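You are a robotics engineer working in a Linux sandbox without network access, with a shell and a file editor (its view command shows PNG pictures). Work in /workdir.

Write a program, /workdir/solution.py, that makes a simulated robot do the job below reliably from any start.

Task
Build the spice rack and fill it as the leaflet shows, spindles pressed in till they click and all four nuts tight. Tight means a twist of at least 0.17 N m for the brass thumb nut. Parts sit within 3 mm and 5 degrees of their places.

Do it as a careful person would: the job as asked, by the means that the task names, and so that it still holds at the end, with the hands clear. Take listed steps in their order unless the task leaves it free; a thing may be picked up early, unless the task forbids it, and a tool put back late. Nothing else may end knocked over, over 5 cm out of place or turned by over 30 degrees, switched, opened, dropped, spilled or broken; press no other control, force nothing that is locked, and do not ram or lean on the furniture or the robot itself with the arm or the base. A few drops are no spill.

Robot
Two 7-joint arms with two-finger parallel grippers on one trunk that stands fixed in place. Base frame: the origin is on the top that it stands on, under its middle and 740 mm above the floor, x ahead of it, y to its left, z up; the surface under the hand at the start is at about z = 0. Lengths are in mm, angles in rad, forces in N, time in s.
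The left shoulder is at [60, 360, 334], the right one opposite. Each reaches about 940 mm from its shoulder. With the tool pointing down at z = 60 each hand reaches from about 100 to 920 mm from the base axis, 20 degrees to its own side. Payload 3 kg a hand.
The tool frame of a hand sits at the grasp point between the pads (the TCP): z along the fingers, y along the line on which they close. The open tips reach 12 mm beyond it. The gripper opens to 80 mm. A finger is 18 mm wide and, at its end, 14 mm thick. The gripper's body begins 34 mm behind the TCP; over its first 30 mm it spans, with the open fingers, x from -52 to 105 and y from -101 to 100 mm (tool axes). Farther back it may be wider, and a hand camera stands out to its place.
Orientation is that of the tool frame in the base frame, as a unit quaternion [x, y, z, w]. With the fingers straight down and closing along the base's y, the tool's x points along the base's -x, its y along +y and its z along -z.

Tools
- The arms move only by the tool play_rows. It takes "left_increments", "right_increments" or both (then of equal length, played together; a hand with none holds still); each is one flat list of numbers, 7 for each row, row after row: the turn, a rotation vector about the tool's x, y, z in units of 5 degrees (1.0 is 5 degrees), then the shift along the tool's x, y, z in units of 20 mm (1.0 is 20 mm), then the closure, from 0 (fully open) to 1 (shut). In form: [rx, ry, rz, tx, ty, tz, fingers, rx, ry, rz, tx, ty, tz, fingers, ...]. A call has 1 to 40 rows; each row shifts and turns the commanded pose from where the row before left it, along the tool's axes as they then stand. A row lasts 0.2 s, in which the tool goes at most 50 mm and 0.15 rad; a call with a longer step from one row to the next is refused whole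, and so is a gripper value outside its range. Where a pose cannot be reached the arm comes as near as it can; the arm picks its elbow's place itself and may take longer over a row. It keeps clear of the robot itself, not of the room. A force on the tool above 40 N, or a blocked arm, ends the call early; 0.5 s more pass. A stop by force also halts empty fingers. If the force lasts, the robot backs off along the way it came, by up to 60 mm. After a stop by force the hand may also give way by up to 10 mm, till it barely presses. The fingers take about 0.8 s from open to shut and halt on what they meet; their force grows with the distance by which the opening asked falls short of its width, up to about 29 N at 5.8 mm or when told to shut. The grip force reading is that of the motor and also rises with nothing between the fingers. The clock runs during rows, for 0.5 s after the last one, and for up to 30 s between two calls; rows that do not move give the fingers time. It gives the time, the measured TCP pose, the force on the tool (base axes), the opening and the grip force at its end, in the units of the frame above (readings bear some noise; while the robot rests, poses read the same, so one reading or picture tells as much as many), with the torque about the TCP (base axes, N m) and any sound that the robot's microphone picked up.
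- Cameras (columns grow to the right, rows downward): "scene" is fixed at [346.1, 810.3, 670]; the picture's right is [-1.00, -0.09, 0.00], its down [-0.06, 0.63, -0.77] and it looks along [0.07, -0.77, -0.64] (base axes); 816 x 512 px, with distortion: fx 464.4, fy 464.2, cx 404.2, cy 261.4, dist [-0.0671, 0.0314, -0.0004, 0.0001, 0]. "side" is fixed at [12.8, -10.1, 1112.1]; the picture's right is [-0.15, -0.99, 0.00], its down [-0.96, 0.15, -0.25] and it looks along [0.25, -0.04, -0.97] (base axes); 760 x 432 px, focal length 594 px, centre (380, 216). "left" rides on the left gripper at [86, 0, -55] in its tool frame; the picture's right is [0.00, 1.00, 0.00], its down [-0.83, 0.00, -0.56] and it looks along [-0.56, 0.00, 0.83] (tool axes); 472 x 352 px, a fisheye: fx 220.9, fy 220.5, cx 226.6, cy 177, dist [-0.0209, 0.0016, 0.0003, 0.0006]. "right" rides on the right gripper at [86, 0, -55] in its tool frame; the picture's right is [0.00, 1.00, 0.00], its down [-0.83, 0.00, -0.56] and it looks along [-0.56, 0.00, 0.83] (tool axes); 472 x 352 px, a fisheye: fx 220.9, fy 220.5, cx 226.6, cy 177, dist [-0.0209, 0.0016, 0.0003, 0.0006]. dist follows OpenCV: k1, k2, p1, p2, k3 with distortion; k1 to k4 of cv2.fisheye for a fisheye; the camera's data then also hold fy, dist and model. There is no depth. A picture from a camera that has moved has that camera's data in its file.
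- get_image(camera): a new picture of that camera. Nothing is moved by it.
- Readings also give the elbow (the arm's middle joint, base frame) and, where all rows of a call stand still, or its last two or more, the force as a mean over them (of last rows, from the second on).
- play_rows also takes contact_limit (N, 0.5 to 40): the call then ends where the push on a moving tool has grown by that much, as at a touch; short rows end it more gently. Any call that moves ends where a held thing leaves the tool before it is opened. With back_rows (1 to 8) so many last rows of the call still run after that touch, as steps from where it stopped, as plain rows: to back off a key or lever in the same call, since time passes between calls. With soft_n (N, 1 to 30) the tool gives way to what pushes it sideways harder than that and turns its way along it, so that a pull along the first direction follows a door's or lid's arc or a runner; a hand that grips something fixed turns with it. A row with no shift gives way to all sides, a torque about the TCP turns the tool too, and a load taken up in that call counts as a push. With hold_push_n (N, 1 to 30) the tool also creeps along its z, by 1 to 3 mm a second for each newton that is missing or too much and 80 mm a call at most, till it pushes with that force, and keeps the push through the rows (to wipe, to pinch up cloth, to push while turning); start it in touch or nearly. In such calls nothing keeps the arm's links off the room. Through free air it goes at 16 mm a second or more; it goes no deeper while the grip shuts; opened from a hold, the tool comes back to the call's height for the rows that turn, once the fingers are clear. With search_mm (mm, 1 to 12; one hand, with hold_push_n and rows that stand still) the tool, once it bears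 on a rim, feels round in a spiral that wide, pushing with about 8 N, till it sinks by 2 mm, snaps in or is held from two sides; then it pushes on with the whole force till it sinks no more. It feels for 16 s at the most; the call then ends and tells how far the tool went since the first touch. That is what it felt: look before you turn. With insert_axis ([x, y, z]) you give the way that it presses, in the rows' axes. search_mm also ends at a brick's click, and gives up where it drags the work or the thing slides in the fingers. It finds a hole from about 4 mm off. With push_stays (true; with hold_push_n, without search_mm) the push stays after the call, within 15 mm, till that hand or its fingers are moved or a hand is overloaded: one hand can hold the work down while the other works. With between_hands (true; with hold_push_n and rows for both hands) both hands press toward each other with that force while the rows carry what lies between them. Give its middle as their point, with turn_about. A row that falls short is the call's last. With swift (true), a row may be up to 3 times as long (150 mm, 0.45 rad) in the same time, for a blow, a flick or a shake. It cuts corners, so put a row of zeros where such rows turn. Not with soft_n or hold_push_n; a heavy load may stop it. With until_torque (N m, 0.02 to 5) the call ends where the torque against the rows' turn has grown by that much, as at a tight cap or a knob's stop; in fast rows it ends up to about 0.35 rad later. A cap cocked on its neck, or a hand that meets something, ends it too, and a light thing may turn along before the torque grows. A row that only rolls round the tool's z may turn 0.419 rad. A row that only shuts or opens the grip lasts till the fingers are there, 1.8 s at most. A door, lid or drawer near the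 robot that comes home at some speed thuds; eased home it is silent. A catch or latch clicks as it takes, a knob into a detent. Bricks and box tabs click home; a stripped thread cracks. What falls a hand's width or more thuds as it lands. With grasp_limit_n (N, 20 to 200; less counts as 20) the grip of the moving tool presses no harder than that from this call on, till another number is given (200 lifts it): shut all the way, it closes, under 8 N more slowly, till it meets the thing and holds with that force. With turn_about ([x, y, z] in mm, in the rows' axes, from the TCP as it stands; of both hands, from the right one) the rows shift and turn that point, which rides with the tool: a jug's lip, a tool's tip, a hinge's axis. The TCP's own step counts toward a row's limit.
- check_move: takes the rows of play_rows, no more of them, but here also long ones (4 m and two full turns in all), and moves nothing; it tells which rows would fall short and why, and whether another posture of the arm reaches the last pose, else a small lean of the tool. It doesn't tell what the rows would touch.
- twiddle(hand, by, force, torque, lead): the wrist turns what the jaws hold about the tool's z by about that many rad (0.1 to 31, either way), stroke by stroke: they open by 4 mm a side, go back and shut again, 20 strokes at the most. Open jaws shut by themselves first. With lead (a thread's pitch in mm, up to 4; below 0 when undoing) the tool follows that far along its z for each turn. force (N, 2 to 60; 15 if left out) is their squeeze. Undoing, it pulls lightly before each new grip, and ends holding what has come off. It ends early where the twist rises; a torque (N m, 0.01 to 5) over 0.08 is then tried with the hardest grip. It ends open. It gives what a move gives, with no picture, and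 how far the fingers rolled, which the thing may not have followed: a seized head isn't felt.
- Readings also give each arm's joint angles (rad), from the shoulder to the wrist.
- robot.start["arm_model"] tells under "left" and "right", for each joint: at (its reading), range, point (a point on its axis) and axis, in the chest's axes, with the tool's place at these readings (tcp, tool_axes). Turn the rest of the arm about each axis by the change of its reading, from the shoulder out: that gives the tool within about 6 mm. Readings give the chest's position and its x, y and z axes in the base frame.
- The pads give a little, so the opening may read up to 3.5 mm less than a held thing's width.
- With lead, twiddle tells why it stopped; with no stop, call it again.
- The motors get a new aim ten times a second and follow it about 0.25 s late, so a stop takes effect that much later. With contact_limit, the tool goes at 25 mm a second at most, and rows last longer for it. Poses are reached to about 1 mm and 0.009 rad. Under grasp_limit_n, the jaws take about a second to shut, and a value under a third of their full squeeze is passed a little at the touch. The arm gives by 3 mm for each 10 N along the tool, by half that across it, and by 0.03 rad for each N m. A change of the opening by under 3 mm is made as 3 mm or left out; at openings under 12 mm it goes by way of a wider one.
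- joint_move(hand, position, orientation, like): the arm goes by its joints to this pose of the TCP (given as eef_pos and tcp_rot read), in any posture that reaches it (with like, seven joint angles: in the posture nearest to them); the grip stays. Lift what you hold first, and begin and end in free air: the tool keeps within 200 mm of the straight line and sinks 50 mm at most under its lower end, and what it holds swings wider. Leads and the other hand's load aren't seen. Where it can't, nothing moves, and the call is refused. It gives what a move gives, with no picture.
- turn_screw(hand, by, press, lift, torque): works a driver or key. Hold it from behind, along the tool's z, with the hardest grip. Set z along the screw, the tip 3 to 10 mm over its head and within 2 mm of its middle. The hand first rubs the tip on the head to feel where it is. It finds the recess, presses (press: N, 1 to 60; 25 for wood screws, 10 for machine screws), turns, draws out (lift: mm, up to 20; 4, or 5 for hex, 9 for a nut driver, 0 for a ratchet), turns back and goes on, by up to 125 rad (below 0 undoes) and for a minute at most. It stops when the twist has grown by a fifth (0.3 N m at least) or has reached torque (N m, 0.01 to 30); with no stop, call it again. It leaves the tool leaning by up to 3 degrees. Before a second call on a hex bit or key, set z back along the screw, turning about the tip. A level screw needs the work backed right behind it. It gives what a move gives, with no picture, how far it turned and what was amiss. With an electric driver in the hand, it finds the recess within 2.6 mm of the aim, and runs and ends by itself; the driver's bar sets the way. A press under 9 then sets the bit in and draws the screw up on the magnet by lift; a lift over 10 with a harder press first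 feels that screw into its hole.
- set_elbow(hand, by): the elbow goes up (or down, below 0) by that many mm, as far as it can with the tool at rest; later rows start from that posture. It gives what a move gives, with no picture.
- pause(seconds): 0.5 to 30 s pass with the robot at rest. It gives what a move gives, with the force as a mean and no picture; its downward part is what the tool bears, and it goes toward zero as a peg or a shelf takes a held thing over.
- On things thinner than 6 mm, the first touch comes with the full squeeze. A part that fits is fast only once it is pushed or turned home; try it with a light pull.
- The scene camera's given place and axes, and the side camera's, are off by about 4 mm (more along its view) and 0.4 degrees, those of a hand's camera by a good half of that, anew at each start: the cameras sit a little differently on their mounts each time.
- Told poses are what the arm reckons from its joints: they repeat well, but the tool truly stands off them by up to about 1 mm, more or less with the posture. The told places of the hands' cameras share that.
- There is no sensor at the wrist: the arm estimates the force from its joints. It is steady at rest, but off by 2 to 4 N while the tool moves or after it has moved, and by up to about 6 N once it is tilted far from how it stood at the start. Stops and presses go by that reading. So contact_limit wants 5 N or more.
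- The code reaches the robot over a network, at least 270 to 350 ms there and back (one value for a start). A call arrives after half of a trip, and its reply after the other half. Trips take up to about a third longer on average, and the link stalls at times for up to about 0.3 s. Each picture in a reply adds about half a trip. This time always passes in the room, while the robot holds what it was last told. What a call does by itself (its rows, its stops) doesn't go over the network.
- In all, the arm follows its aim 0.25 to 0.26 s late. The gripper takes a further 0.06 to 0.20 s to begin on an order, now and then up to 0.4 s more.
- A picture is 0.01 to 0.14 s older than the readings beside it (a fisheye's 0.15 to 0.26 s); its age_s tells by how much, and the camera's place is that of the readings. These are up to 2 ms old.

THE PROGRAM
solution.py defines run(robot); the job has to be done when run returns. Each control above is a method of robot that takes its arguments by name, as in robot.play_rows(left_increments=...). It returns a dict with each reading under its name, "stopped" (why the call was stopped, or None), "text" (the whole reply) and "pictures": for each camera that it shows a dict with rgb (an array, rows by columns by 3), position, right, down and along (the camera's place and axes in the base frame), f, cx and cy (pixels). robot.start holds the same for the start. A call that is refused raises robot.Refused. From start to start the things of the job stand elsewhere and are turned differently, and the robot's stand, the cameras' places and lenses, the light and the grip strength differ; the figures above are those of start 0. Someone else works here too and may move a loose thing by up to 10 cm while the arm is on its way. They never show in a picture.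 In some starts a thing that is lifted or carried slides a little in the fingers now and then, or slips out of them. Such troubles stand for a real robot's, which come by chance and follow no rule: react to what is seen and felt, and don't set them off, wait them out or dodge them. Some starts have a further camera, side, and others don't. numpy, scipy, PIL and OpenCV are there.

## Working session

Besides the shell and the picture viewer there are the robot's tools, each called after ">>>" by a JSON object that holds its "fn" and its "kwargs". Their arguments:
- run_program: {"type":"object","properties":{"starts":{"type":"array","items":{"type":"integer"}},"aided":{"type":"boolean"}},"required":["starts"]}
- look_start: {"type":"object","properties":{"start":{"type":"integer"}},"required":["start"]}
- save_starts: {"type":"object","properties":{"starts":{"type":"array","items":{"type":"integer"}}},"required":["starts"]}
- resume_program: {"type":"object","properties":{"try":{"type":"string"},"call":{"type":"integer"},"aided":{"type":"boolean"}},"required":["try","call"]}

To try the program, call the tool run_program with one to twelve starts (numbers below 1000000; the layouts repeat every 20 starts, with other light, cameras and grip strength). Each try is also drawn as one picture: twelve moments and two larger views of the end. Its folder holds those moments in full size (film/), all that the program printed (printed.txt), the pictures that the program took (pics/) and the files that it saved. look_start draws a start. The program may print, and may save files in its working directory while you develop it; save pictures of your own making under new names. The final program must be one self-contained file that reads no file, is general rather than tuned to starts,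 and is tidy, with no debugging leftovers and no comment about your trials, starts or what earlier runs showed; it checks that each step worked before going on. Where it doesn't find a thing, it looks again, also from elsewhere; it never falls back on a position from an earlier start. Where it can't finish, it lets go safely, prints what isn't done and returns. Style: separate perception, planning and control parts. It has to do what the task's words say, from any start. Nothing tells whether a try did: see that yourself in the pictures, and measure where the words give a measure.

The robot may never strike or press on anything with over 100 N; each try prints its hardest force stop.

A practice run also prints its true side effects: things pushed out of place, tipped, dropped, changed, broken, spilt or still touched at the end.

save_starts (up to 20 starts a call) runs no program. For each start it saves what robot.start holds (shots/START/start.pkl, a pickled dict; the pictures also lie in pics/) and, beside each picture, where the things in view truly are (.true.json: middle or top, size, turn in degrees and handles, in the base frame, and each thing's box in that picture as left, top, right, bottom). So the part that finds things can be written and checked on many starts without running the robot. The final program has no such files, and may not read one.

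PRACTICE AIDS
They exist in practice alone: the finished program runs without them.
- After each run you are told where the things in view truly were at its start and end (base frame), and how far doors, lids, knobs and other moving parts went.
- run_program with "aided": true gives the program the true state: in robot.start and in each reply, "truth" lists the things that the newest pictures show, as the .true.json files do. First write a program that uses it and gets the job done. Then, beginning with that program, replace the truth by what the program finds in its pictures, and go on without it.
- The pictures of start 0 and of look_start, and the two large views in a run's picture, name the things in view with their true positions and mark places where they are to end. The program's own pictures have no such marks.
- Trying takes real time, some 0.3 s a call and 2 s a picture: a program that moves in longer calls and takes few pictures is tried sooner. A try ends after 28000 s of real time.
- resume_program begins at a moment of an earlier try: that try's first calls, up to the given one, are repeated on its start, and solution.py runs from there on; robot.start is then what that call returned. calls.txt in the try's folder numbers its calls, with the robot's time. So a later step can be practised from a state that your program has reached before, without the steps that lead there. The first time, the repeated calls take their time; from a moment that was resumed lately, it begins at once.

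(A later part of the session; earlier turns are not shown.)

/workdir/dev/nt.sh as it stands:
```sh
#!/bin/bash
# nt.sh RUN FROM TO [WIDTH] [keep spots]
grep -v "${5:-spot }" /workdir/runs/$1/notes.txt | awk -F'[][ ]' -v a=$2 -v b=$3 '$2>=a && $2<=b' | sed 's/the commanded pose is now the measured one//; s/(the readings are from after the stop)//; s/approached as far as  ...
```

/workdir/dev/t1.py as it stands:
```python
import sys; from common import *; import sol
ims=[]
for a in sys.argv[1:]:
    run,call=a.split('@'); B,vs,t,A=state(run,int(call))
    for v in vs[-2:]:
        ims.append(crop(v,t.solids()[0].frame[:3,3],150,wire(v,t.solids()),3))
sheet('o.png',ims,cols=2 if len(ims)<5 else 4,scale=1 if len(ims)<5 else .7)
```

View /workdir/dev/o.png

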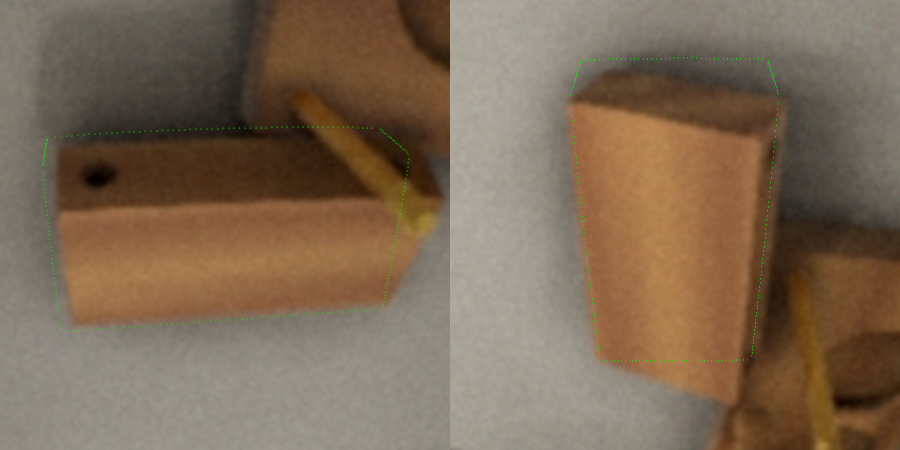

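```bash
cd /workdir; for s in 56 57 58 60; do echo "=== $s"; grep -h "INJECT\|SETBACK\|GAVE\|stance [1-9]\|Traceback" runs/028_start$s/notes.txt | cut -c1-100 | sed 's/ [0-9]*s\]/]/' | uniq; done
```

```text
=== 56
[116] INJECT back board at [ 402. -510.  168.]
[119] SETBACK the back board slipped out of the jaws
[128] SETBACK the jaws did not close on the back board
[158] back board by right cost 4.3 stance 2 tilt 0.0>0.0 x 75 to [500. 210.]
[183] back board by left cost 2.3 stance 2 tilt 0.6>1.0 x 0 to [ 260. -170.]
[211] back board by left cost 2.8 stance 1 tilt 1.0>0.6 x -55
[219] SETBACK the back board is not where it was
[242] back board by left cost 2.4 stance 2 tilt 0.6>1.0 x 0 to [ 260. -170.]
[267] back board by left cost 2.8 stance 1 tilt 1.0>0.6 x -55
[276] SETBACK the back board is not where it was
[335] SETBACK not found: back board
[399] SETBACK not found: back board
[399] GAVE UP back board: not found: back board
[413] INJECT spindle at [ 425. -364.  162.]
[416] SETBACK the spindle slipped out of the jaws
[445] spindle by right cost 5.5 stance 2 tilt 0.2>0.2 x -9 to [480.  26.]
[469] spindle by right cost 2.4 stance 2 tilt 0.7>0.9 x -10
[479] SETBACK the jaws did not close on the spindle
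[481] spindle by right cost 2.7 stance 2 tilt 0.7>0.9 x -10
[487] SETBACK the way down is not as planned
[487] spindle by left cost 5.3 stance 2 tilt 0.7>0.7 x 10 to [464. 264.]
[498] SETBACK the spindle is not where it was
[522] spindle by left cost 5.4 stance 2 tilt 0.4>0.4 x 9 to [ 260. -174.]
[534] SETBACK the spindle is not where it was
[558] spindle by left cost 5.4 stance 2 tilt 0.4>0.4 x 9 to [524. 196.]
[569] SETBACK the spindle is not where it was
[593] spindle by left cost 5.3 stance 2 tilt 0.4>0.4 x 9 to [524. 196.]
[603] SETBACK the spindle is not where it was
[627] spindle by left cost 5.2 stance 2 tilt 0.4>0.4 x 9 to [524. 196.]
[637] SETBACK the spindle is not where it was
[661] spindle by left cost 5.4 stance 2 tilt 0.4>0.4 x 9 to [524. 196.]
[671] SETBACK the spindle is not where it was
[695] spindle by left cost 5.2 stance 2 tilt 0.4>0.4 x 9 to [524. 196.]
[705] SETBACK the spindle is not where it was
[729] spindle by left cost 5.2 stance 2 tilt 0.4>0.4 x 9 to [524. 196.]
[740] SETBACK the spindle is not where it was
[764] spindle by left cost 5.2 stance 2 tilt 0.4>0.4 x 9 to [524. 196.]
[774] SETBACK the spindle is not where it was
[798] spindle by left cost 5.3 stance 2 tilt 0.4>0.4 x 9 to [524. 196.]
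[808] SETBACK the spindle is not where it was
[832] spindle by left cost 5.3 stance 2 tilt 0.4>0.4 x 9 to [524. 196.]
[842] SETBACK the spindle is not where it was
[866] spindle by left cost 5.3 stance 2 tilt 0.4>0.4 x 9 to [524. 196.]
[876] SETBACK the spindle is not where it was
[900] spindle by left cost 5.4 stance 2 tilt 0.4>0.4 x 9 to [524. 196.]
[910] SETBACK the spindle is not where it was
[910] GAVE UP spindle: the spindle is not where it was
[926] INJECT spindle at [ 395. -402.  164.]
[929] SETBACK the spindle slipped out of the jaws
[995] INJECT spindle at [ 358. -363.  182.]
[998] SETBACK the spindle slipped out of the jaws
[1037] SETBACK the spindle is not where it was
[1072] SETBACK the fingers met something above the spindle
[1076] SETBACK the left arm did not get there: stopped (left hand): the held thing left the to
[1082] SETBACK the way down is not as planned
[1082] spindle by left cost 7.4 stance 2 tilt 0.2>0.2 x -9 to [524. 196.]
[1106] spindle by right cost 2.6 stance 2 tilt 0.8>0.8 x -10
[1243] INJECT nut at [ 468. -100.  132.]
[1246] SETBACK the nut slipped out of the jaws
[1310] SETBACK the way down is not as planned
[1371] SETBACK the fingers met something above the nut
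[1384] SETBACK the fingers met something above the nut
[1419] SETBACK the right arm did not get there: stopped in row 5 (right hand): the held thing 
[1597] SETBACK the way down is not as planned
[1609] INJECT green jar at [ 261. -337.  202.]
[1612] SETBACK the green jar slipped out of the jaws
=== 57
[214] INJECT end board at [ 343. -343.  162.]
[217] SETBACK the end board slipped out of the jaws
[387] INJECT nut at [378. 114. 135.]
[390] SETBACK the nut slipped out of the jaws
[458] INJECT nut at [389. -49. 126.]
[461] SETBACK the nut slipped out of the jaws
[486] nut by right cost 5.3 stance 3 tilt 0.8>0.4 x -6 to [520.  93.]
[493] SETBACK the way down is not as planned
[534] SETBACK the way down is not as planned
[534] nut by right cost 5.0 stance 2 tilt 0.4>0.4 x -5 to [528.  80.]
[547] SETBACK the fingers met something above the nut
[548] nut by right cost 6.0 stance 2 tilt 0.4>0.4 x -5 to [528.  80.]
[554] SETBACK the way down is not as planned
[554] SETBACK no hand gets the nut to its place
[554] GAVE UP nut: no hand gets the nut to its place
[598] INJECT yellow jar at [317. 129. 213.]
[601] SETBACK the yellow jar slipped out of the jaws
[631] yellow jar by right cost 2.4 stance 1 tilt 0.8>0.8 x 0 to [460. 100.]
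=== 58
[101] INJECT back board at [ 341. -202.  176.]
[104] SETBACK the back board slipped out of the jaws
[129] back board by left cost 4.6 stance 2 tilt 0.4>1.2 x -20 to [281. 121.]
[141] SETBACK the fingers met something above the back board
[142] back board by left cost 3.2 stance 2 tilt 0.4>1.2 x -20 to [281. 121.]
[150] SETBACK the fingers met something above the back board
[151] back board by left cost 3.2 stance 2 tilt 0.4>1.2 x -20 to [281. 121.]
[159] SETBACK the fingers met something above the back board
[160] back board by right cost 3.2 stance 2 tilt 0.4>1.2 x -20 to [220.  30.]
[172] SETBACK the fingers met something above the back board
[173] back board by left cost 3.6 stance 2 tilt 0.6>1.0 x 20 to [461.  59.]
[184] SETBACK the fingers met something above the back board
[185] back board by right cost 3.4 stance 2 tilt 0.4>1.2 x -20 to [220.  30.]
[196] SETBACK the fingers met something above the back board
[197] back board by right cost 3.6 stance 2 tilt 0.4>1.2 x -20 to [220.  30.]
[203] SETBACK the way down is not as planned
[203] back board by right cost 2.9 stance 2 tilt 0.4>1.2 x 0 to [281. 121.]
[211] SETBACK the fingers met something above the back board
[211] GAVE UP back board: the fingers met something above the back board
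[220] SETBACK the jaws did not close on the spindle
[229] SETBACK the jaws did not close on the spindle
[238] SETBACK the jaws did not close on the spindle
[247] SETBACK the jaws did not close on the spindle
[261] SETBACK the jaws did not close on the spindle
[270] SETBACK the jaws did not close on the spindle
[279] SETBACK the jaws did not close on the spindle
[279] GAVE UP spindle: the jaws did not close on the spindle
[288] SETBACK the jaws did not close on the spindle
[297] SETBACK the jaws did not close on the spindle
[310] SETBACK the jaws did not close on the spindle
[324] SETBACK the jaws did not close on the spindle
[334] SETBACK the jaws did not close on the spindle
[347] SETBACK the jaws did not close on the spindle
[360] SETBACK the jaws did not close on the spindle
[360] GAVE UP spindle: the jaws did not close on the spindle
[369] SETBACK the jaws did not close on the spindle
[378] SETBACK the jaws did not close on the spindle
[387] SETBACK the jaws did not close on the spindle
[400] SETBACK the jaws did not close on the spindle
[409] SETBACK the jaws did not close on the spindle
[422] SETBACK the jaws did not close on the spindle
[431] SETBACK the jaws did not close on the spindle
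[431] GAVE UP spindle: the jaws did not close on the spindle
[610] SETBACK the way down is not as planned
[687] SETBACK the way down is not as planned
[743] INJECT yellow jar at [406.  -3. 205.]
[746] SETBACK the yellow jar slipped out of the jaws
[774] SETBACK no hand gets the yellow jar to its place
[774] GAVE UP yellow jar: no hand gets the yellow jar to its place
=== 60
[86] INJECT back board at [ 263. -277.  159.]
[89] SETBACK the back board slipped out of the jaws
[114] SETBACK no hand gets the back board to its place
[114] GAVE UP back board: no hand gets the back board to its place
[129] INJECT spindle at [ 278. -336.  168.]
[132] SETBACK the spindle slipped out of the jaws
[143] INJECT spindle at [ 326. -326.  164.]
[146] SETBACK the spindle slipped out of the jaws
[154] SETBACK the jaws did not close on the spindle
[190] SETBACK the jaws did not close on the spindle
[283] SETBACK the spindle is not where it was
[341] SETBACK not found: spindle
[403] SETBACK not found: spindle
[469] SETBACK not found: spindle
[469] GAVE UP spindle: not found: spindle
[469] SETBACK no hand gets the spindle to its place
[469] GAVE UP spindle: no hand gets the spindle to its place
[515] INJECT end board at [252. 196. 164.]
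[518] SETBACK the end board slipped out of the jaws
[550] end board by right cost 4.0 stance 2 tilt 0.4>1.2 x -28 to [422. -78.]
[564] SETBACK the jaws did not close on the end board
[566] end board by right cost 4.3 stance 2 tilt 0.8>0.8 x 28 to [458. -58.]
[573] SETBACK the jaws did not close on the end board
[575] end board by right cost 4.4 stance 2 tilt 0.4>1.2 x -28 to [422. -78.]
[584] SETBACK the jaws did not close on the end board
[586] end board by right cost 4.7 stance 2 tilt 0.4>1.2 x -28 to [422. -78.]
[595] SETBACK the jaws did not close on the end board
[597] end board by right cost 4.7 stance 2 tilt 0.8>0.8 x 28 to [458. -58.]
[605] SETBACK the jaws did not close on the end board
[607] end board by left cost 4.7 stance 2 tilt 0.8>0.8 x 28 to [458. -58.]
[620] SETBACK the jaws did not close on the end board
[622] end board by left cost 4.6 stance 2 tilt 0.8>0.8 x 28 to [458. -58.]
[629] SETBACK the jaws did not close on the end board
[629] GAVE UP end board: the jaws did not close on the end board
[647] INJECT red jar at [ 429. -337.  195.]
[650] SETBACK the red jar slipped out of the jaws
[715] INJECT yellow jar at [190. 154. 205.]
[718] SETBACK the yellow jar slipped out of the jaws
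[748] yellow jar by right cost 5.2 stance 2 tilt 0.1>0.1 x -8 to [433. -27.]
[760] SETBACK the jaws did not close on the yellow jar
[762] yellow jar by right cost 6.4 stance 2 tilt 0.4>0.4 x -8 to [433. -27.]
[771] SETBACK the way down is not as planned
[771] yellow jar by right cost 5.8 stance 2 tilt 0.4>0.4 x -8 to [433. -27.]
[778] SETBACK the jaws did not close on the yellow jar
[780] yellow jar by right cost 6.6 stance 2 tilt 0.4>0.4 x -8 to [433.  -7.]
[786] SETBACK the way down is not as planned
[786] yellow jar by right cost 5.0 stance 2 tilt 0.0>0.0 x -8 to [433. -27.]
[794] SETBACK the jaws did not close on the yellow jar
[796] yellow jar by right cost 5.5 stance 2 tilt 0.0>0.0 x -8 to [433. -27.]
[808] SETBACK the jaws did not close on the yellow jar
[810] yellow jar by right cost 5.9 stance 2 tilt 0.4>0.4 x -8 to [433. -27.]
[821] SETBACK the jaws did not close on the yellow jar
[823] yellow jar by right cost 5.9 stance 2 tilt 0.4>0.4 x -8 to [433. -27.]
[830] SETBACK the way down is not as planned
[830] yellow jar by left cost 3.6 stance 1 tilt 0.0>0.0 x 0 to [433. -27.]
[843] SETBACK the jaws did not close on the yellow jar
[843] GAVE UP yellow jar: the jaws did not close on the yellow jar
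[865] SETBACK the way down is not as planned
```

```bash
cd /workdir; dev/nt.sh 028_start56 183 242 170 xxx | grep -v "twiddle"; dev/nt.sh 028_start56 445 522 170 xxx | grep -v "twiddle"; cd dev; python3 t1.py 028_start56@219 028_start56@498 028_start56@569 028_start58@138
```

```text
[183 391s] back board by left cost 2.3 stance 2 tilt 0.6>1.0 x 0 to [ 260. -170.]
[195 416s] spot back board 2 0.96 1.00 [502. 270.]
[195 416s] TRUE back board [-1. 0.6 0.5] tilt 90 yaw -0.0
[198 425s] grip 58.8 miss [-0.2 -0. -0.4]
[206 437s] TRUE held back board [ 0. -0.1 1.2] tilt 90 yaw 0.2
[206 437s] load z -1.4 pitch 0.0 0.00>0.00 n0
[209 445s] down [ 1. 0.7 -0.4]
[211 449s] back board by left cost 2.8 stance 1 tilt 1.0>0.6 x -55
[219 462s] SETBACK the back board is not where it was
[242 497s] spot back board 2 0.97 1.00 [ 133. -112.]
[242 497s] areas [(2, 0, 10494)]
[242 497s] back board by left cost 2.4 stance 2 tilt 0.6>1.0 x 0 to [ 260. -170.]
[445 871s] spot spindle 0 0.37 0.15 [135. 341.]
[445 871s] spot spindle 1 0.80 0.80 [ 369. -372.]
[445 871s] spot spindle 2 0.80 0.83 [ 436. -363.]
[445 871s] areas [(1, 8, 420), (2, 7, 431)]
[445 871s] spindle by right cost 5.5 stance 2 tilt 0.2>0.2 x -9 to [480. 26.]
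[452 914s] spot spindle 1 0.88 0.81 [ 367. -372.]
[452 914s] spot spindle 1 0.87 0.85 [ 369. -372.]
[452 914s] spot spindle 2 0.88 0.98 [ 436. -363.]
[452 914s] areas [(1, 7, 1644), (1, 7, 1661), (2, 7, 1694), (2, 7, 1695)]
[452 914s] TRUE spindle [0.5 0.3 0.5] tilt 90
[455 923s] grip 66.8 miss [-1. 0.2 0.6]
[464 937s] TRUE held spindle [ 0.5 0.3 -0.8] tilt 88
[464 937s] load z -10.4 pitch -0.0 0.00>0.00 n20
[467 946s] down [-0.2 0.3 0.1]
[469 950s] spindle by right cost 2.4 stance 2 tilt 0.7>0.9 x -10
[476 960s] spot spindle 2 0.95 0.95 [480. 26.]
[476 960s] spot spindle 2 0.95 0.96 [480. 26.]
[476 960s] TRUE spindle [1.1 0.3 0.5] tilt 90
[479 969s] grip 0.0
[479 969s] SETBACK the jaws did not close on the spindle
[481 972s] spindle by right cost 2.7 stance 2 tilt 0.7>0.9 x -10
[487 983s] spot spindle 0 0.65 0.06 [449. 12.]
[487 983s] spot spindle 1 0.82 0.86 [427. 49.]
[487 983s] spot spindle 2 0.82 0.94 [448. -16.]
[487 983s] areas [(1, -72, 1273), (2, -72, 1296)]
[487 983s] TRUE spindle [1.5 0.8 0.5] tilt 90
[487 983s] SETBACK the way down is not as planned
[487 983s] spindle by left cost 5.3 stance 2 tilt 0.7>0.7 x 10 to [464. 264.]
[498 1014s] spot spindle 0 0.94 0.11 [477. -8.]
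[498 1014s] spot spindle 1 0.54 0.19 [525. 118.]
[498 1014s] spot spindle 1 0.11 0.30 [428. 51.]
[498 1014s] spot spindle 2 0.56 0.18 [589. 89.]
[498 1014s] spot spindle 2 0.12 0.34 [449. -16.]
[498 1014s] TRUE spindle [1.5 0.8 0.5] tilt 90
[498 1014s] SETBACK the spindle is not where it was
[522 1053s] spot spindle 0 0.53 0.07 [513. 101.]
[522 1053s] spot spindle 0 0.43 0.06 [ 74. 461.]
[522 1053s] spot spindle 0 0.41 0.09 [505. 134.]
[522 1053s] spot spindle 1 0.58 0.53 [522. 117.]
[522 1053s] spot spindle 1 0.49 0.75 [428. 48.]
[522 1053s] spot spindle 2 0.60 0.47 [586. 88.]
[522 1053s] spot spindle 2 0.49 0.75 [449. -17.]
[522 1053s] spot spindle 2 0.48 0.74 [449. -16.]
[522 1053s] areas [(1, -72, 826), (1, -72, 828), (2, -72, 832), (2, -72, 835)]
[522 1053s] spindle by left cost 5.4 stance 2 tilt 0.4>0.4 x 9 to [ 260. -174.]Traceback (most recent call last):
  File "/workdir/dev/t1.py", line 4, in <module>
    run,call=a.split('@'); B,vs,t,A=state(run,int(call))
                                    ~~~~~^^^^^^^^^^^^^^^
  File "/workdir/dev/common.py", line 131, in state
    V,A,st=views(run); rec=[r for r in stream(f'/workdir/runs/{run}/states.stream') if r[0]==call and r[1]!='load'][-1]
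                           ~~~~~~~~~~~~~~~~~~~~~~~~~~~~~~~~~~~~~~~~~~~~~~~~~~~~~~~~~~~~~~~~~~~~~~~~~~~~~~~~~~~~~~~~^^^^
IndexError: list index out of range
```

View /workdir/dev/o.png

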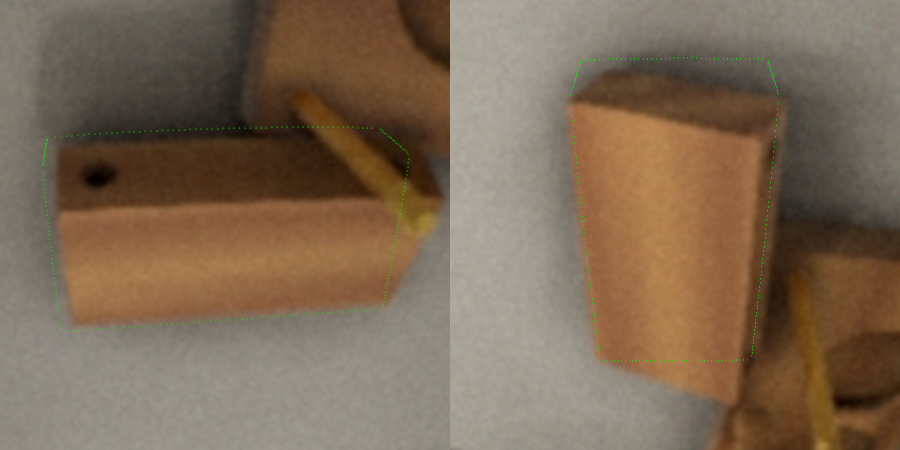

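```bash
cd /workdir; dev/nt.sh 028_start58 101 142 170 xxx | grep -v "twiddle"; cd dev; python3 t1.py 028_start56@219 028_start56@498 028_start56@476 028_start58@139
```

```text
[101 214s] INJECT back board at [ 341. -202. 176.]
[102 216s] play_rows: heard: thud
[104 219s] SETBACK the back board slipped out of the jaws
[129 259s] spot back board 2 0.67 0.62 [ 387. -114.]
[129 259s] spot back board 2 0.55 0.51 [ 394. -118.]
[129 259s] spot back board 2 0.55 0.58 [ 383. -112.]
[129 259s] areas [(2, 152, 10613), (2, 152, 10419), (2, 152, 10697)]
[129 259s] back board by left cost 4.6 stance 2 tilt 0.4>1.2 x -20 to [281. 121.]
[139 286s] spot back board 0 0.09 0.09 [397. -81.]
[139 286s] spot back board 2 0.57 0.36 [ 387. -117.]
[139 286s] spot back board 2 0.55 0.31 [ 412. -130.]
[139 286s] spot back board 2 0.53 0.32 [ 364. -105.]
[139 286s] spot back board 2 0.49 0.39 [ 380. -112.]
[139 286s] areas [(2, 152, 28788), (2, 152, 27056)]
[139 286s] TRUE back board [-2.2 4.4 8.5] tilt 107 yaw 0.3
[141 294s] SETBACK the fingers met something above the back board
[142 296s] back board by left cost 3.2 stance 2 tilt 0.4>1.2 x -20 to [281. 121.]
```

View /workdir/dev/o.png

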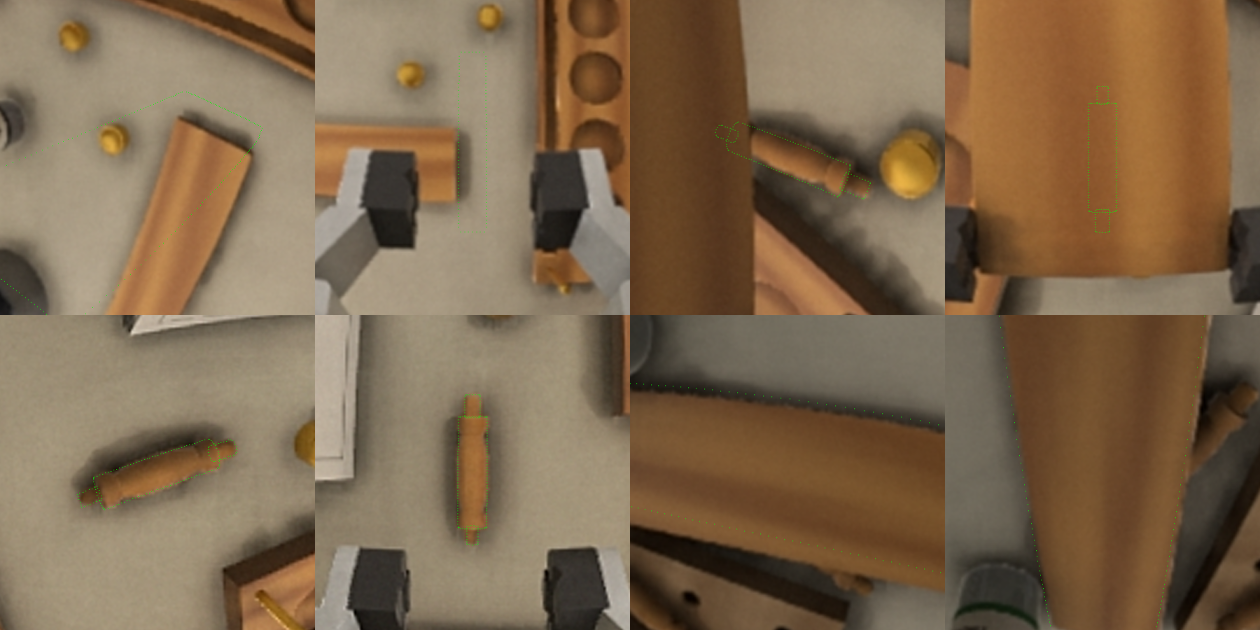

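```bash
cd /workdir/dev; cat slips.py; cat drops.py; ls ../runs | sed 's/_.*//' | uniq -c | tail -9
```

```text
from common import *
import sys,glob,re
for d in sorted(sum((glob.glob(f'/workdir/runs/{p}*') for p in sys.argv[1:]),[])):
    run=d.split('/')[-1]
    try: st,it=log(run)
    except Exception: continue
    notes=open(d+'/notes.txt').read()
    for i,(n,k,r) in enumerate(it):
        if isinstance(r,dict) and 'held thing' in (r.get('stopped') or ''):
            h='left' if '(left' in r['stopped'] else 'right'
            g=[(int(a),b) for a,b in re.findall(r'\[(\d+) \d+s\] +grip (.*)',notes) if int(a)<=i][-1]
            kind=[b for a,b in re.findall(r'\[(\d+) \d+s\] ([a-z ]+) by ',notes) if int(a)<=i][-1]
            r0=it[g[0]-1][2]; p0=np.array(r0[h+'_eef_pos']); p=np.array(r[h+'_eef_pos'])
            print(run[4:],i+1,kind,n,'calls since grip',i+1-g[0],'dt %.1f'%(r['time']-r0['time']),'moved',np.round(p-p0),'grip',r0[h+'_grip_force'],r.get('heard'))
from common import *
import sys,glob,re
NM={'red jar':'paprika','yellow jar':'turmeric','green jar':'oregano','black jar':'pepper','shelf':'shelf'}
for d in sorted(sum((glob.glob(f'/workdir/runs/{p}*') for p in sys.argv[1:]),[])):
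    run=d.split('/')[-1]
    try: st,it=log(run)
    except Exception: continue
    notes=open(d+'/notes.txt').read()
    for i,(n,k,r) in enumerate(it):
        if isinstance(r,dict) and 'held thing' in (r.get('stopped') or ''):
            h='left' if '(left' in r['stopped'] else 'right'
            kind=[b for a,b in re.findall(r'\[(\d+) \d+s\] ([a-z ]+) by ',notes) if int(a)<=i][-1]; p=np.array(r[h+'_eef_pos']); out=[]
            for j in range(i,min(i+26,len(it))):
                q=it[j][2]
                T=[t for t in (q.get('truth') or []) if NM.get(kind,kind) in t['name']] if isinstance(q,dict) else []
                if T:
                    t=min(T,key=lambda t:np.linalg.norm(np.array(t['centre'][:2])-p[:2])-3*t['tilt']); s='%s z%d t%s'%(np.round(np.array(t['centre'][:2])-p[:2]).astype(int),t['centre'][2],t['tilt'])
                    if not out or s not in out[-1]: out.append('+%.0fs '%(q['time']-r['time'])+s)
            print(run[4:],i+1,kind,np.round(p),' | '.join(out[:2]+out[2:][-2:]))
      1 020
     12 021
     12 022
      1 023
      1 024
     12 025
      1 026
      8 027
      8 028
```

```bash
cd /workdir; cat src/g_control.py src/c1_fit.py
```

```text
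# ======================================================================================================
# Control
# ======================================================================================================

class Setback(Exception):
    """A step did not work; it may be tried again after a new look. `weight` tells how many attempts that uses up."""
    weight = 1.0


class Refusal(Setback):
    """The robot would not make a move, or not all of it."""


class Arm:
    """One arm: its readings, its moves and its camera."""

    def __init__(self, robot, name, readings):
        self.robot, self.name, self.readings = robot, name, readings
        model = robot.start['arm_model'][name]
        self.chain = Chain(model, np.array(robot.start['chest position'], float))
        self.lens = Lens(robot.start['pictures'][name], self.tool)
        self.aim = self.tool
        self.closure = 0.0
        self.other, self.sounds = None, []
        self.load, self.hold, self.taken_from = None, None, None

    def reading(self, name):
        return np.array(self.readings[f'{self.name}_{name}'], float)

    @property
    def tool(self):
        return pose(self.reading('eef_pos'), Rotation.from_quat(self.reading('tcp_rot')).as_matrix())

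    @property
    def posture(self):
        return self.reading('joint angles')

    @property
    def opening(self):
        return float(self.reading('opening'))

    def hand(self):
        """The hand and what it holds, as spheres in the tool frame."""
        return np.concatenate([hand_spheres(self.opening)] + [solid.spheres() for solid in self.held()])

    def held(self):
        return self.load.solids() if self.load else []

    def body(self):
        return self.chain.filled(self.posture, self.hand())

    def call(self, control, **arguments):
        try:
            reply = getattr(self.robot, control)(**arguments)
        except self.robot.Refused as refusal:
            raise Refusal(f'{control} was refused: {refusal}')
        self.readings.update(reply)
        self.sounds.append(str(reply.get('heard') or ''))
        return reply

    def heard_click(self):
        return any('snap' in sound or 'click' in sound for sound in self.sounds)

    def play(self, poses, **options):
        """Leads the tool through the poses, one row each; tells whether a touch that the options ask for ended that."""
        for first in range(0, len(poses), 40):
            rows = []
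            for goal in poses[first:first + 40]:
                step = inverse(self.aim) @ goal
                rows += [*rotation_vector(step[:3, :3]) / np.radians(5), *step[:3, 3] / 20, self.closure]
                self.aim = goal
            reply = self.call('play_rows', **{f'{self.name}_increments': [float(v) for v in rows]}, **options)
            distance, angle = apart(self.aim, self.tool)
            fell_short = 'out of reach' in reply['text'] and (distance > 2.5 or angle > 0.03)
            if reply['stopped'] or fell_short:
                self.aim = self.tool
                if options and reply['stopped'] and not any(word in reply['stopped'] for word in ('held thing', 'blocked')):
                    return True
                raise self._failure(reply)
        return False

    def line(self, goal, step=30.0, **options):
        """Moves the tool straight to a pose, by at most `step` in each row; tells what `play` tells."""
        start = self.aim
        spin = rotation_vector(start[:3, :3].T @ goal[:3, :3])
        count = int(max(apart(start, goal)[0] / step, np.linalg.norm(spin) / 0.12)) + 1
        shares = np.arange(1, count + 1) / count
        return self.play([pose(start[:3, 3] + s * (goal[:3, 3] - start[:3, 3]), (start @ turn(*s * spin))[:3, :3])
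                          for s in shares], **options)

    def follow(self, postures):
        """Goes by the joints through the postures, in legs that keep the tool near their chords.

        A leg that cannot be finished is gone back along, so that the arm is not left in a tight place.
        """
        for goal in postures:
            start = self.posture
            path = self.chain.forward(np.linspace(start, goal, 9))[:, :3, 3]
            bow = np.linalg.norm(path - np.linspace(path[0], path[-1], 9), axis=1).max()
            legs = np.linspace(start, goal, int(max(np.sqrt(bow / 45), np.abs(goal - start)[:6].max() / 1.6)) + 2)
            for before, posture in zip(legs, legs[1:]):
                try:
                    self._swing(posture)
                except Setback:
                    self.chain.failed.append(self.posture)
                    with suppress(Setback):
                        self._swing(before)
                    raise

    def _swing(self, posture):
        tool = self.chain.forward(posture)[0]
        try:
            reply = self.call('joint_move', hand=self.name, position=tool[:3, 3].tolist(), like=posture.tolist(),
                              orientation=Rotation.from_matrix(tool[:3, :3]).as_quat().tolist())
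        except Refusal:
            way = self.chain.forward(np.linspace(self.posture, posture, 60))
            pace = max(apart(*pair)[0] / 25 + apart(*pair)[1] / 0.12 for pair in zip(way, way[1:]))
            self.play(way[::-max(int(1 / max(pace, 0.01)), 1)][::-1])
            return
        self.aim = tool
        if reply['stopped'] or apart(tool, self.tool)[0] > 8:
            self.aim = self.tool
            raise self._failure(reply)

    def _failure(self, reply):
        if reply['stopped']:
            return Setback(f'the {self.name} arm did not get there: {reply["stopped"]}')
        return Refusal(f'a pose was out of reach of the {self.name} arm')

    def open_to(self, width):
        self.closure = float(np.clip(1 - width / 80, 0, 1))
        self.play([self.aim])

    def look(self):
        picture = self.call('get_image', camera=self.name)['pictures'][self.name]
        own = self.body()[:(self.chain.links <= 3).sum()]
        return View(picture, self.lens, self.tool, self.opening, np.concatenate([own, self.other.body()]), self.held())

    def feel_in(self, push, radius):
        """Feels round in a spiral for the hole that the held thing rests beside."""
        self.play([self.aim] * 2, hold_push_n=push, search_mm=radius, insert_axis=(-self.aim[2, :3]).tolist())
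        self.aim = self.tool

    def quarter_roll(self):
        """Turns the hand about its own axis, the way that the wrist has more room."""
        way = np.sign(self.chain.low[6] + self.chain.high[6] - 2 * self.posture[6]) * self.chain.roll_sense
        self.line(self.aim @ turn(z=way * np.pi / 2))

    def twiddle(self, by, torque, **options):
        """Turns what stands between the jaws; tells why that was stopped, if it was, and how far the fingers rolled."""
        reply = self.call('twiddle', hand=self.name, by=by, torque=torque, **options)
        self.aim, self.closure = self.tool, 1 - self.opening / 80
        return reply['stopped'] or '', abs(float(reply.get('fingers rolled') or 0))


# ======================================================================================================
# Perception: fitting the parts' outlines to pictures
# ======================================================================================================

def rim_of(solid, eye, spacing):
    """Points on the outline of a solid as seen from the eye, and the outline's direction at each."""
    o, half = solid.local(eye), solid.half
    points, tangents = [np.zeros((0, 3))], [np.zeros((0, 3))]

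    def add_line(middle, axis, reach):
        count = int(np.clip(2 * reach / spacing, 1, 60))
        along = np.eye(3)[axis]
        points.append(middle + ((np.arange(count) + 0.5) / count * 2 - 1)[:, None] * reach * 0.97 * along)
        tangents.append(np.tile(along, (count, 1)))

    if solid.is_round:
        angles = np.linspace(0, 2 * np.pi, int(np.clip(2 * np.pi * half[0] / spacing, 10, 60)), endpoint=False)
        out = np.column_stack([np.cos(angles), np.sin(angles), 0 * angles])
        for side in (-1, 1):
            edge = (out @ o > half[0]) != (side * o[2] > half[2])
            points.append(out[edge] * half[0] + (0, 0, side * half[2]))
            tangents.append(np.cross((0, 0, 1), out[edge]))
            if np.hypot(o[0], o[1]) > half[0]:
                angle = np.arctan2(o[1], o[0]) + side * np.arccos(half[0] / np.hypot(o[0], o[1]))
                add_line(half[0] * np.array([np.cos(angle), np.sin(angle), 0]), 2, half[2])
    else:
        for axis, first, second in ((0, 1, 2), (1, 2, 0), (2, 0, 1)):
            for a, b in ((1, 1), (1, -1), (-1, 1), (-1, -1)):
                if (a * o[first] > half[first]) != (b * o[second] > half[second]) and half[axis] > 1:
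                    add_line(a * half[first] * np.eye(3)[first] + b * half[second] * np.eye(3)[second], axis, half[axis])
    return carry(solid.frame, np.concatenate(points)), np.concatenate(tangents) @ solid.frame[:3, :3].T


class Edges:
    """Where a picture shows a thing's outline against the table, next to where the model has it."""

    def __init__(self, view, solids, others, reach, images):
        self.view = view
        eye, focal = view.eye, view.lens.focal[0]
        rows = [np.zeros((0, 7))]
        for solid in solids:
            if solid.colour is None:
                continue
            spacing = 2.5 * max(solid.distance(eye[None])[0], 60) / focal
            points, tangents = rim_of(solid, eye, spacing)
            outward = unit(np.cross(tangents, points - eye))
            outward *= np.sign(((points - solid.frame[:3, 3]) * outward).sum(1))[:, None]
            ranges = np.linalg.norm(points - eye, axis=1)
            rays = unit(unit(points - eye) + np.array([-2.5, 0.7, 2, 4])[:, None, None] / focal * outward)
            foreign = nearest_hit(eye, rays, others)
            clear = (view.shows(points, 4) & (foreign[0] > ranges) & np.isinf(foreign[1:]).all(0)
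                     & np.isinf(nearest_hit(eye, rays[1:], solids)).all(0))
            if not clear.any():
                continue
            points, tangents, outward = points[clear], tangents[clear], outward[clear]
            pixels = view.pixels(points)
            along = unit(view.pixels(points + 0.1 * tangents) - pixels)
            normals = view.pixels(points + 0.1 * outward) - pixels
            normals = unit(normals - (normals * along).sum(1, keepdims=True) * along)
            if (view, solid.colour) not in images:
                images[view, solid.colour] = view.contrast(solid.colour)
            offsets, found = self._search(images[view, solid.colour], pixels, normals, reach)
            rows.append(np.column_stack([points, normals, (normals * pixels).sum(1) + offsets, found]))
        rows = np.concatenate(rows)
        self.points, self.normals, self.places, self.found = rows[:, :3], rows[:, 3:5], rows[:, 5], rows[:, 6] > 0

    @staticmethod
    def _search(image, pixels, normals, reach):
        steps = np.arange(-reach - 3, reach + 3.1, 0.5)
        profiles = sample(image, pixels[:, None] + steps[:, None] * normals[:, None])
        inside, outside = (profiles[:, 1:-11] + profiles[:, 3:-9]) / 2, (profiles[:, 9:-3] + profiles[:, 11:-1]) / 2
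        fall = profiles[:, 5:-7] - profiles[:, 7:-5]
        merit = np.minimum(inside, 0.9) - 1.5 * np.abs(outside) + fall - 0.25 * np.abs(steps[6:-6]) / reach
        best, rows = merit.argmax(1), np.arange(len(pixels))
        window = best[:, None] + np.arange(2, 11)
        drops = np.maximum(profiles[rows[:, None], window - 1] - profiles[rows[:, None], window + 1], 0) ** 2
        offsets = (drops * steps[window]).sum(1) / (drops.sum(1) + 1e-9)
        return offsets, (inside - outside)[rows, best] > np.maximum(0.25, np.abs(outside[rows, best]) * 0.8)

    def misses(self, motion, camera):
        pixels = self.view.pixels(carry(motion, self.points), camera)
        return self.places - (self.normals * pixels).sum(1)


def small_motion(values):
    """A pose from three shifts and three turns, the turns in mm at a lever of 100 mm."""
    return pose(values[:3], Rotation.from_rotvec(np.asarray(values[3:]) / 100).as_matrix())


STANDING = (15, 15, 0, 0, 0, 15)
STANDING_ROUND = (15, 15, 0, 0, 0, 0)


class Fit:
    """The pose at which a shape's outline best matches the views.

    `freedom` tells how far each of the six ways of moving (about `pivot`) may be off. With `in_hand` the
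    pose is relative to the tool. With `calibrate` the seat of the views' camera is corrected as well.
    """

    def __init__(self, shape, frame, views, others, freedom, reaches=(8, 4, 2, 2), pivot=None, in_hand=False,
                 calibrate=False):
        self.frame, self.share, self.count = frame, 0.0, 0
        pivot = pose(frame[:3, 3]) if pivot is None else pivot
        limits = np.array([*freedom, *(np.array([3, 3, 3, 0.6, 0.6, 0.6]) * calibrate), 0.4], float)
        free = np.flatnonzero(limits)
        values, images = np.zeros(13), {}
        self.doubt = limits[:6].copy()
        lens, seat = views[0].lens, views[0].lens.error
        bases = [view.tool if in_hand else np.eye(4) for view in views]

        def motion(v):
            return pivot @ small_motion(v[:6]) @ inverse(pivot)

        for reach in reaches:
            undo = inverse(motion(values))
            edges = [Edges(view, [s.moved(base @ self.frame) for s in shape], others + view.hand(loaded=not in_hand),
                           reach, images) for view, base in zip(views, bases)]
            found = np.concatenate([e.found for e in edges])
            self.count = len(found)
            if found.sum() < 6:
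                self.share = 0.0
                break

            def misses(v):
                step, error = motion(v) @ undo, seat @ small_motion(v[6:12])
                return np.concatenate([e.misses(base @ step @ inverse(base), e.view.told @ error if calibrate else None)
                                       for e, base in zip(edges, bases)]) - v[12]

            now = misses(values)
            slopes = np.column_stack([(now - misses(values + 0.1 * np.eye(13)[i])) / 0.1 for i in free])
            change = np.zeros(len(free))
            for scale in (reach / 2, reach / 3, reach / 4, reach / 4):
                weights = found / (1 + ((now - slopes @ change) / scale) ** 2) ** 2
                normal = (slopes.T * weights) @ slopes + np.diag(limits[free] ** -2.0)
                change = np.linalg.solve(normal, (slopes.T * weights) @ now - values[free] / limits[free] ** 2)
            values[free] += change
            self.frame = motion(values) @ frame
            if calibrate:
                lens.error = seat @ small_motion(values[6:12])
            self.share = float(np.mean(found & (np.abs(now - slopes @ change) < 1.2)))
            spread = np.zeros(13)
            spread[free] = np.sqrt(np.diag(np.linalg.inv(normal)))
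            self.doubt = spread[:6]
        self.values = values
```

```bash
cd /workdir/dev; python3 slips.py 021 022 025 027 028 2>&1 | cut -c1-150; python3 drops.py 025 027 028 | cut -c1-170
```

```text
start29 181 spindle joint_move calls since grip 27 dt 67.3 moved [ 26. 505. 142.] grip 26.4 thud
start32 362 nut play_rows calls since grip 2 dt 2.8 moved [ 0. -0. 36.] grip 32.1 None
start32 405 nut play_rows calls since grip 1 dt 1.6 moved [ 0.  0. 20.] grip 31.7 None
start14 157 spindle joint_move calls since grip 7 dt 11.2 moved [-126.  150.  117.] grip 23.8 thud
start16 573 black jar play_rows calls since grip 2 dt 3.3 moved [  0.  -1. 107.] grip 24.8 None
start18 491 red jar play_rows calls since grip 2 dt 3.4 moved [-0.  0. 79.] grip 41.9 None
start19 247 bored rail joint_move calls since grip 3 dt 5.1 moved [ 25. -38. 120.] grip 24.3 thud
start40 435 nut play_rows calls since grip 1 dt 1.8 moved [-0.  0. 20.] grip 45.2 None
start43 146 spindle play_rows calls since grip 2 dt 3.1 moved [-0.  1. 83.] grip 20.1 None
start43 258 end board play_rows calls since grip 26 dt 43.6 moved [ 55. 308.  88.] grip 19.9 None
start43 500 nut play_rows calls since grip 2 dt 3.3 moved [  0.  -0. 109.] grip 20.1 None
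start43 622 nut play_rows calls since grip 2 dt 2.9 moved [-1. -0. 84.] grip 20.2 None
start45 373 red jar joint_move calls since grip 4 dt 8.1 moved [-34. 491. 109.] grip 33.9 thud
start48 636 red jar play_rows calls since grip 2 dt 3.3 moved [-0. -0. 88.] grip 23.0 None
start51 75 shelf play_rows calls since grip 10 dt 15.5 moved [114.  -8.  90.] grip 42.6 thud
start51 747 yellow jar play_rows calls since grip 2 dt 3.7 moved [  0.  -0. 107.] grip 43.0 None
start52 179 end board play_rows calls since grip 1 dt 2.0 moved [ 0.  0. 21.] grip 32.1 None
start52 649 yellow jar play_rows calls since grip 2 dt 2.4 moved [ 0.  0. 22.] grip 32.6 None
start54 66 shelf play_rows calls since grip 2 dt 2.9 moved [ 1. -1. 67.] grip 25.1 None
start56 1075 spindle joint_move calls since grip 85 dt 161.5 moved [ -48. -962. -496.] grip 30.0 None
start56 1419 nut play_rows calls since grip 2 dt 3.2 moved [ 0. -1. 93.] grip 30.1 None
start71 70 shelf joint_move calls since grip 3 dt 5.5 moved [ 37.  -7. 173.] grip 25.1 thud
start71 775 yellow jar play_rows calls since grip 2 dt 3.3 moved [ -1.   0. 103.] grip 25.6 None
start14 157 spindle [244.  28. 177.] +0s [-48 -14] z8 t88 | +2s [-76  12] z7 t90
start16 573 black jar [179.  39. 192.] +0s [-25 -57] z23 t89 | +1s [-24 -56] z22 t90
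start18 491 red jar [ 249. -309.  164.] +0s [ 5 -7] z48 t6 | +2s [ 2 -2] z46 t0
start19 247 bored rail [391. 405. 136.] +0s [-6 12] z5 t0
start40 435 nut [420.   1.  34.] +0s [-1  1] z9 t0
start43 146 spindle [ 266. -475.  144.] +0s [0 0] z40 t1 | +1s [0 0] z40 t0 | +38s [0 0] z142 t0 | +40s [-48  10] z40 t0
start43 258 end board [475. 145. 133.] +0s [-25  -7] z25 t0
start43 500 nut [179.  34. 123.] +0s [-54  23] z11 t90 | +2s [-55  21] z10 t90
start43 622 nut [440. -59.  98.] +0s [-23  13] z9 t0
start45 373 red jar [401. 198. 194.] +0s [46 56] z22 t90
start48 636 red jar [ 102. -617.  173.] +0s [-4 -4] z47 t2 | +2s [-5 -3] z46 t0
start51 75 shelf [300. 100. 114.] +0s [-2  1] z47 t1 | +2s [-2  0] z45 t0
start51 747 yellow jar [327. 298. 193.] +0s [  1 -89] z27 t92 | +2s [  1 -88] z22 t90
start52 179 end board [270. 246.  65.] +0s [18 -9] z25 t0
start52 649 yellow jar [459. -99. 107.] +0s [0 1] z46 t0
start54 66 shelf [288. 132.  91.] +0s [-1  2] z45 t0
start56 1075 spindle [ 359. -365.  160.] +0s [-35  12] z7 t90 | +3s [-30  23] z7 t90 | +71s [205 383] z246 t105 | +73s [ 80 382] z7 t90
start56 1419 nut [340. 160. 107.] +0s [1 2] z9 t0
start71 70 shelf [223.  99. 198.] +0s [5 1] z45 t0
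start71 775 yellow jar [350. 297. 188.] +0s [-73   7] z22 t90
```

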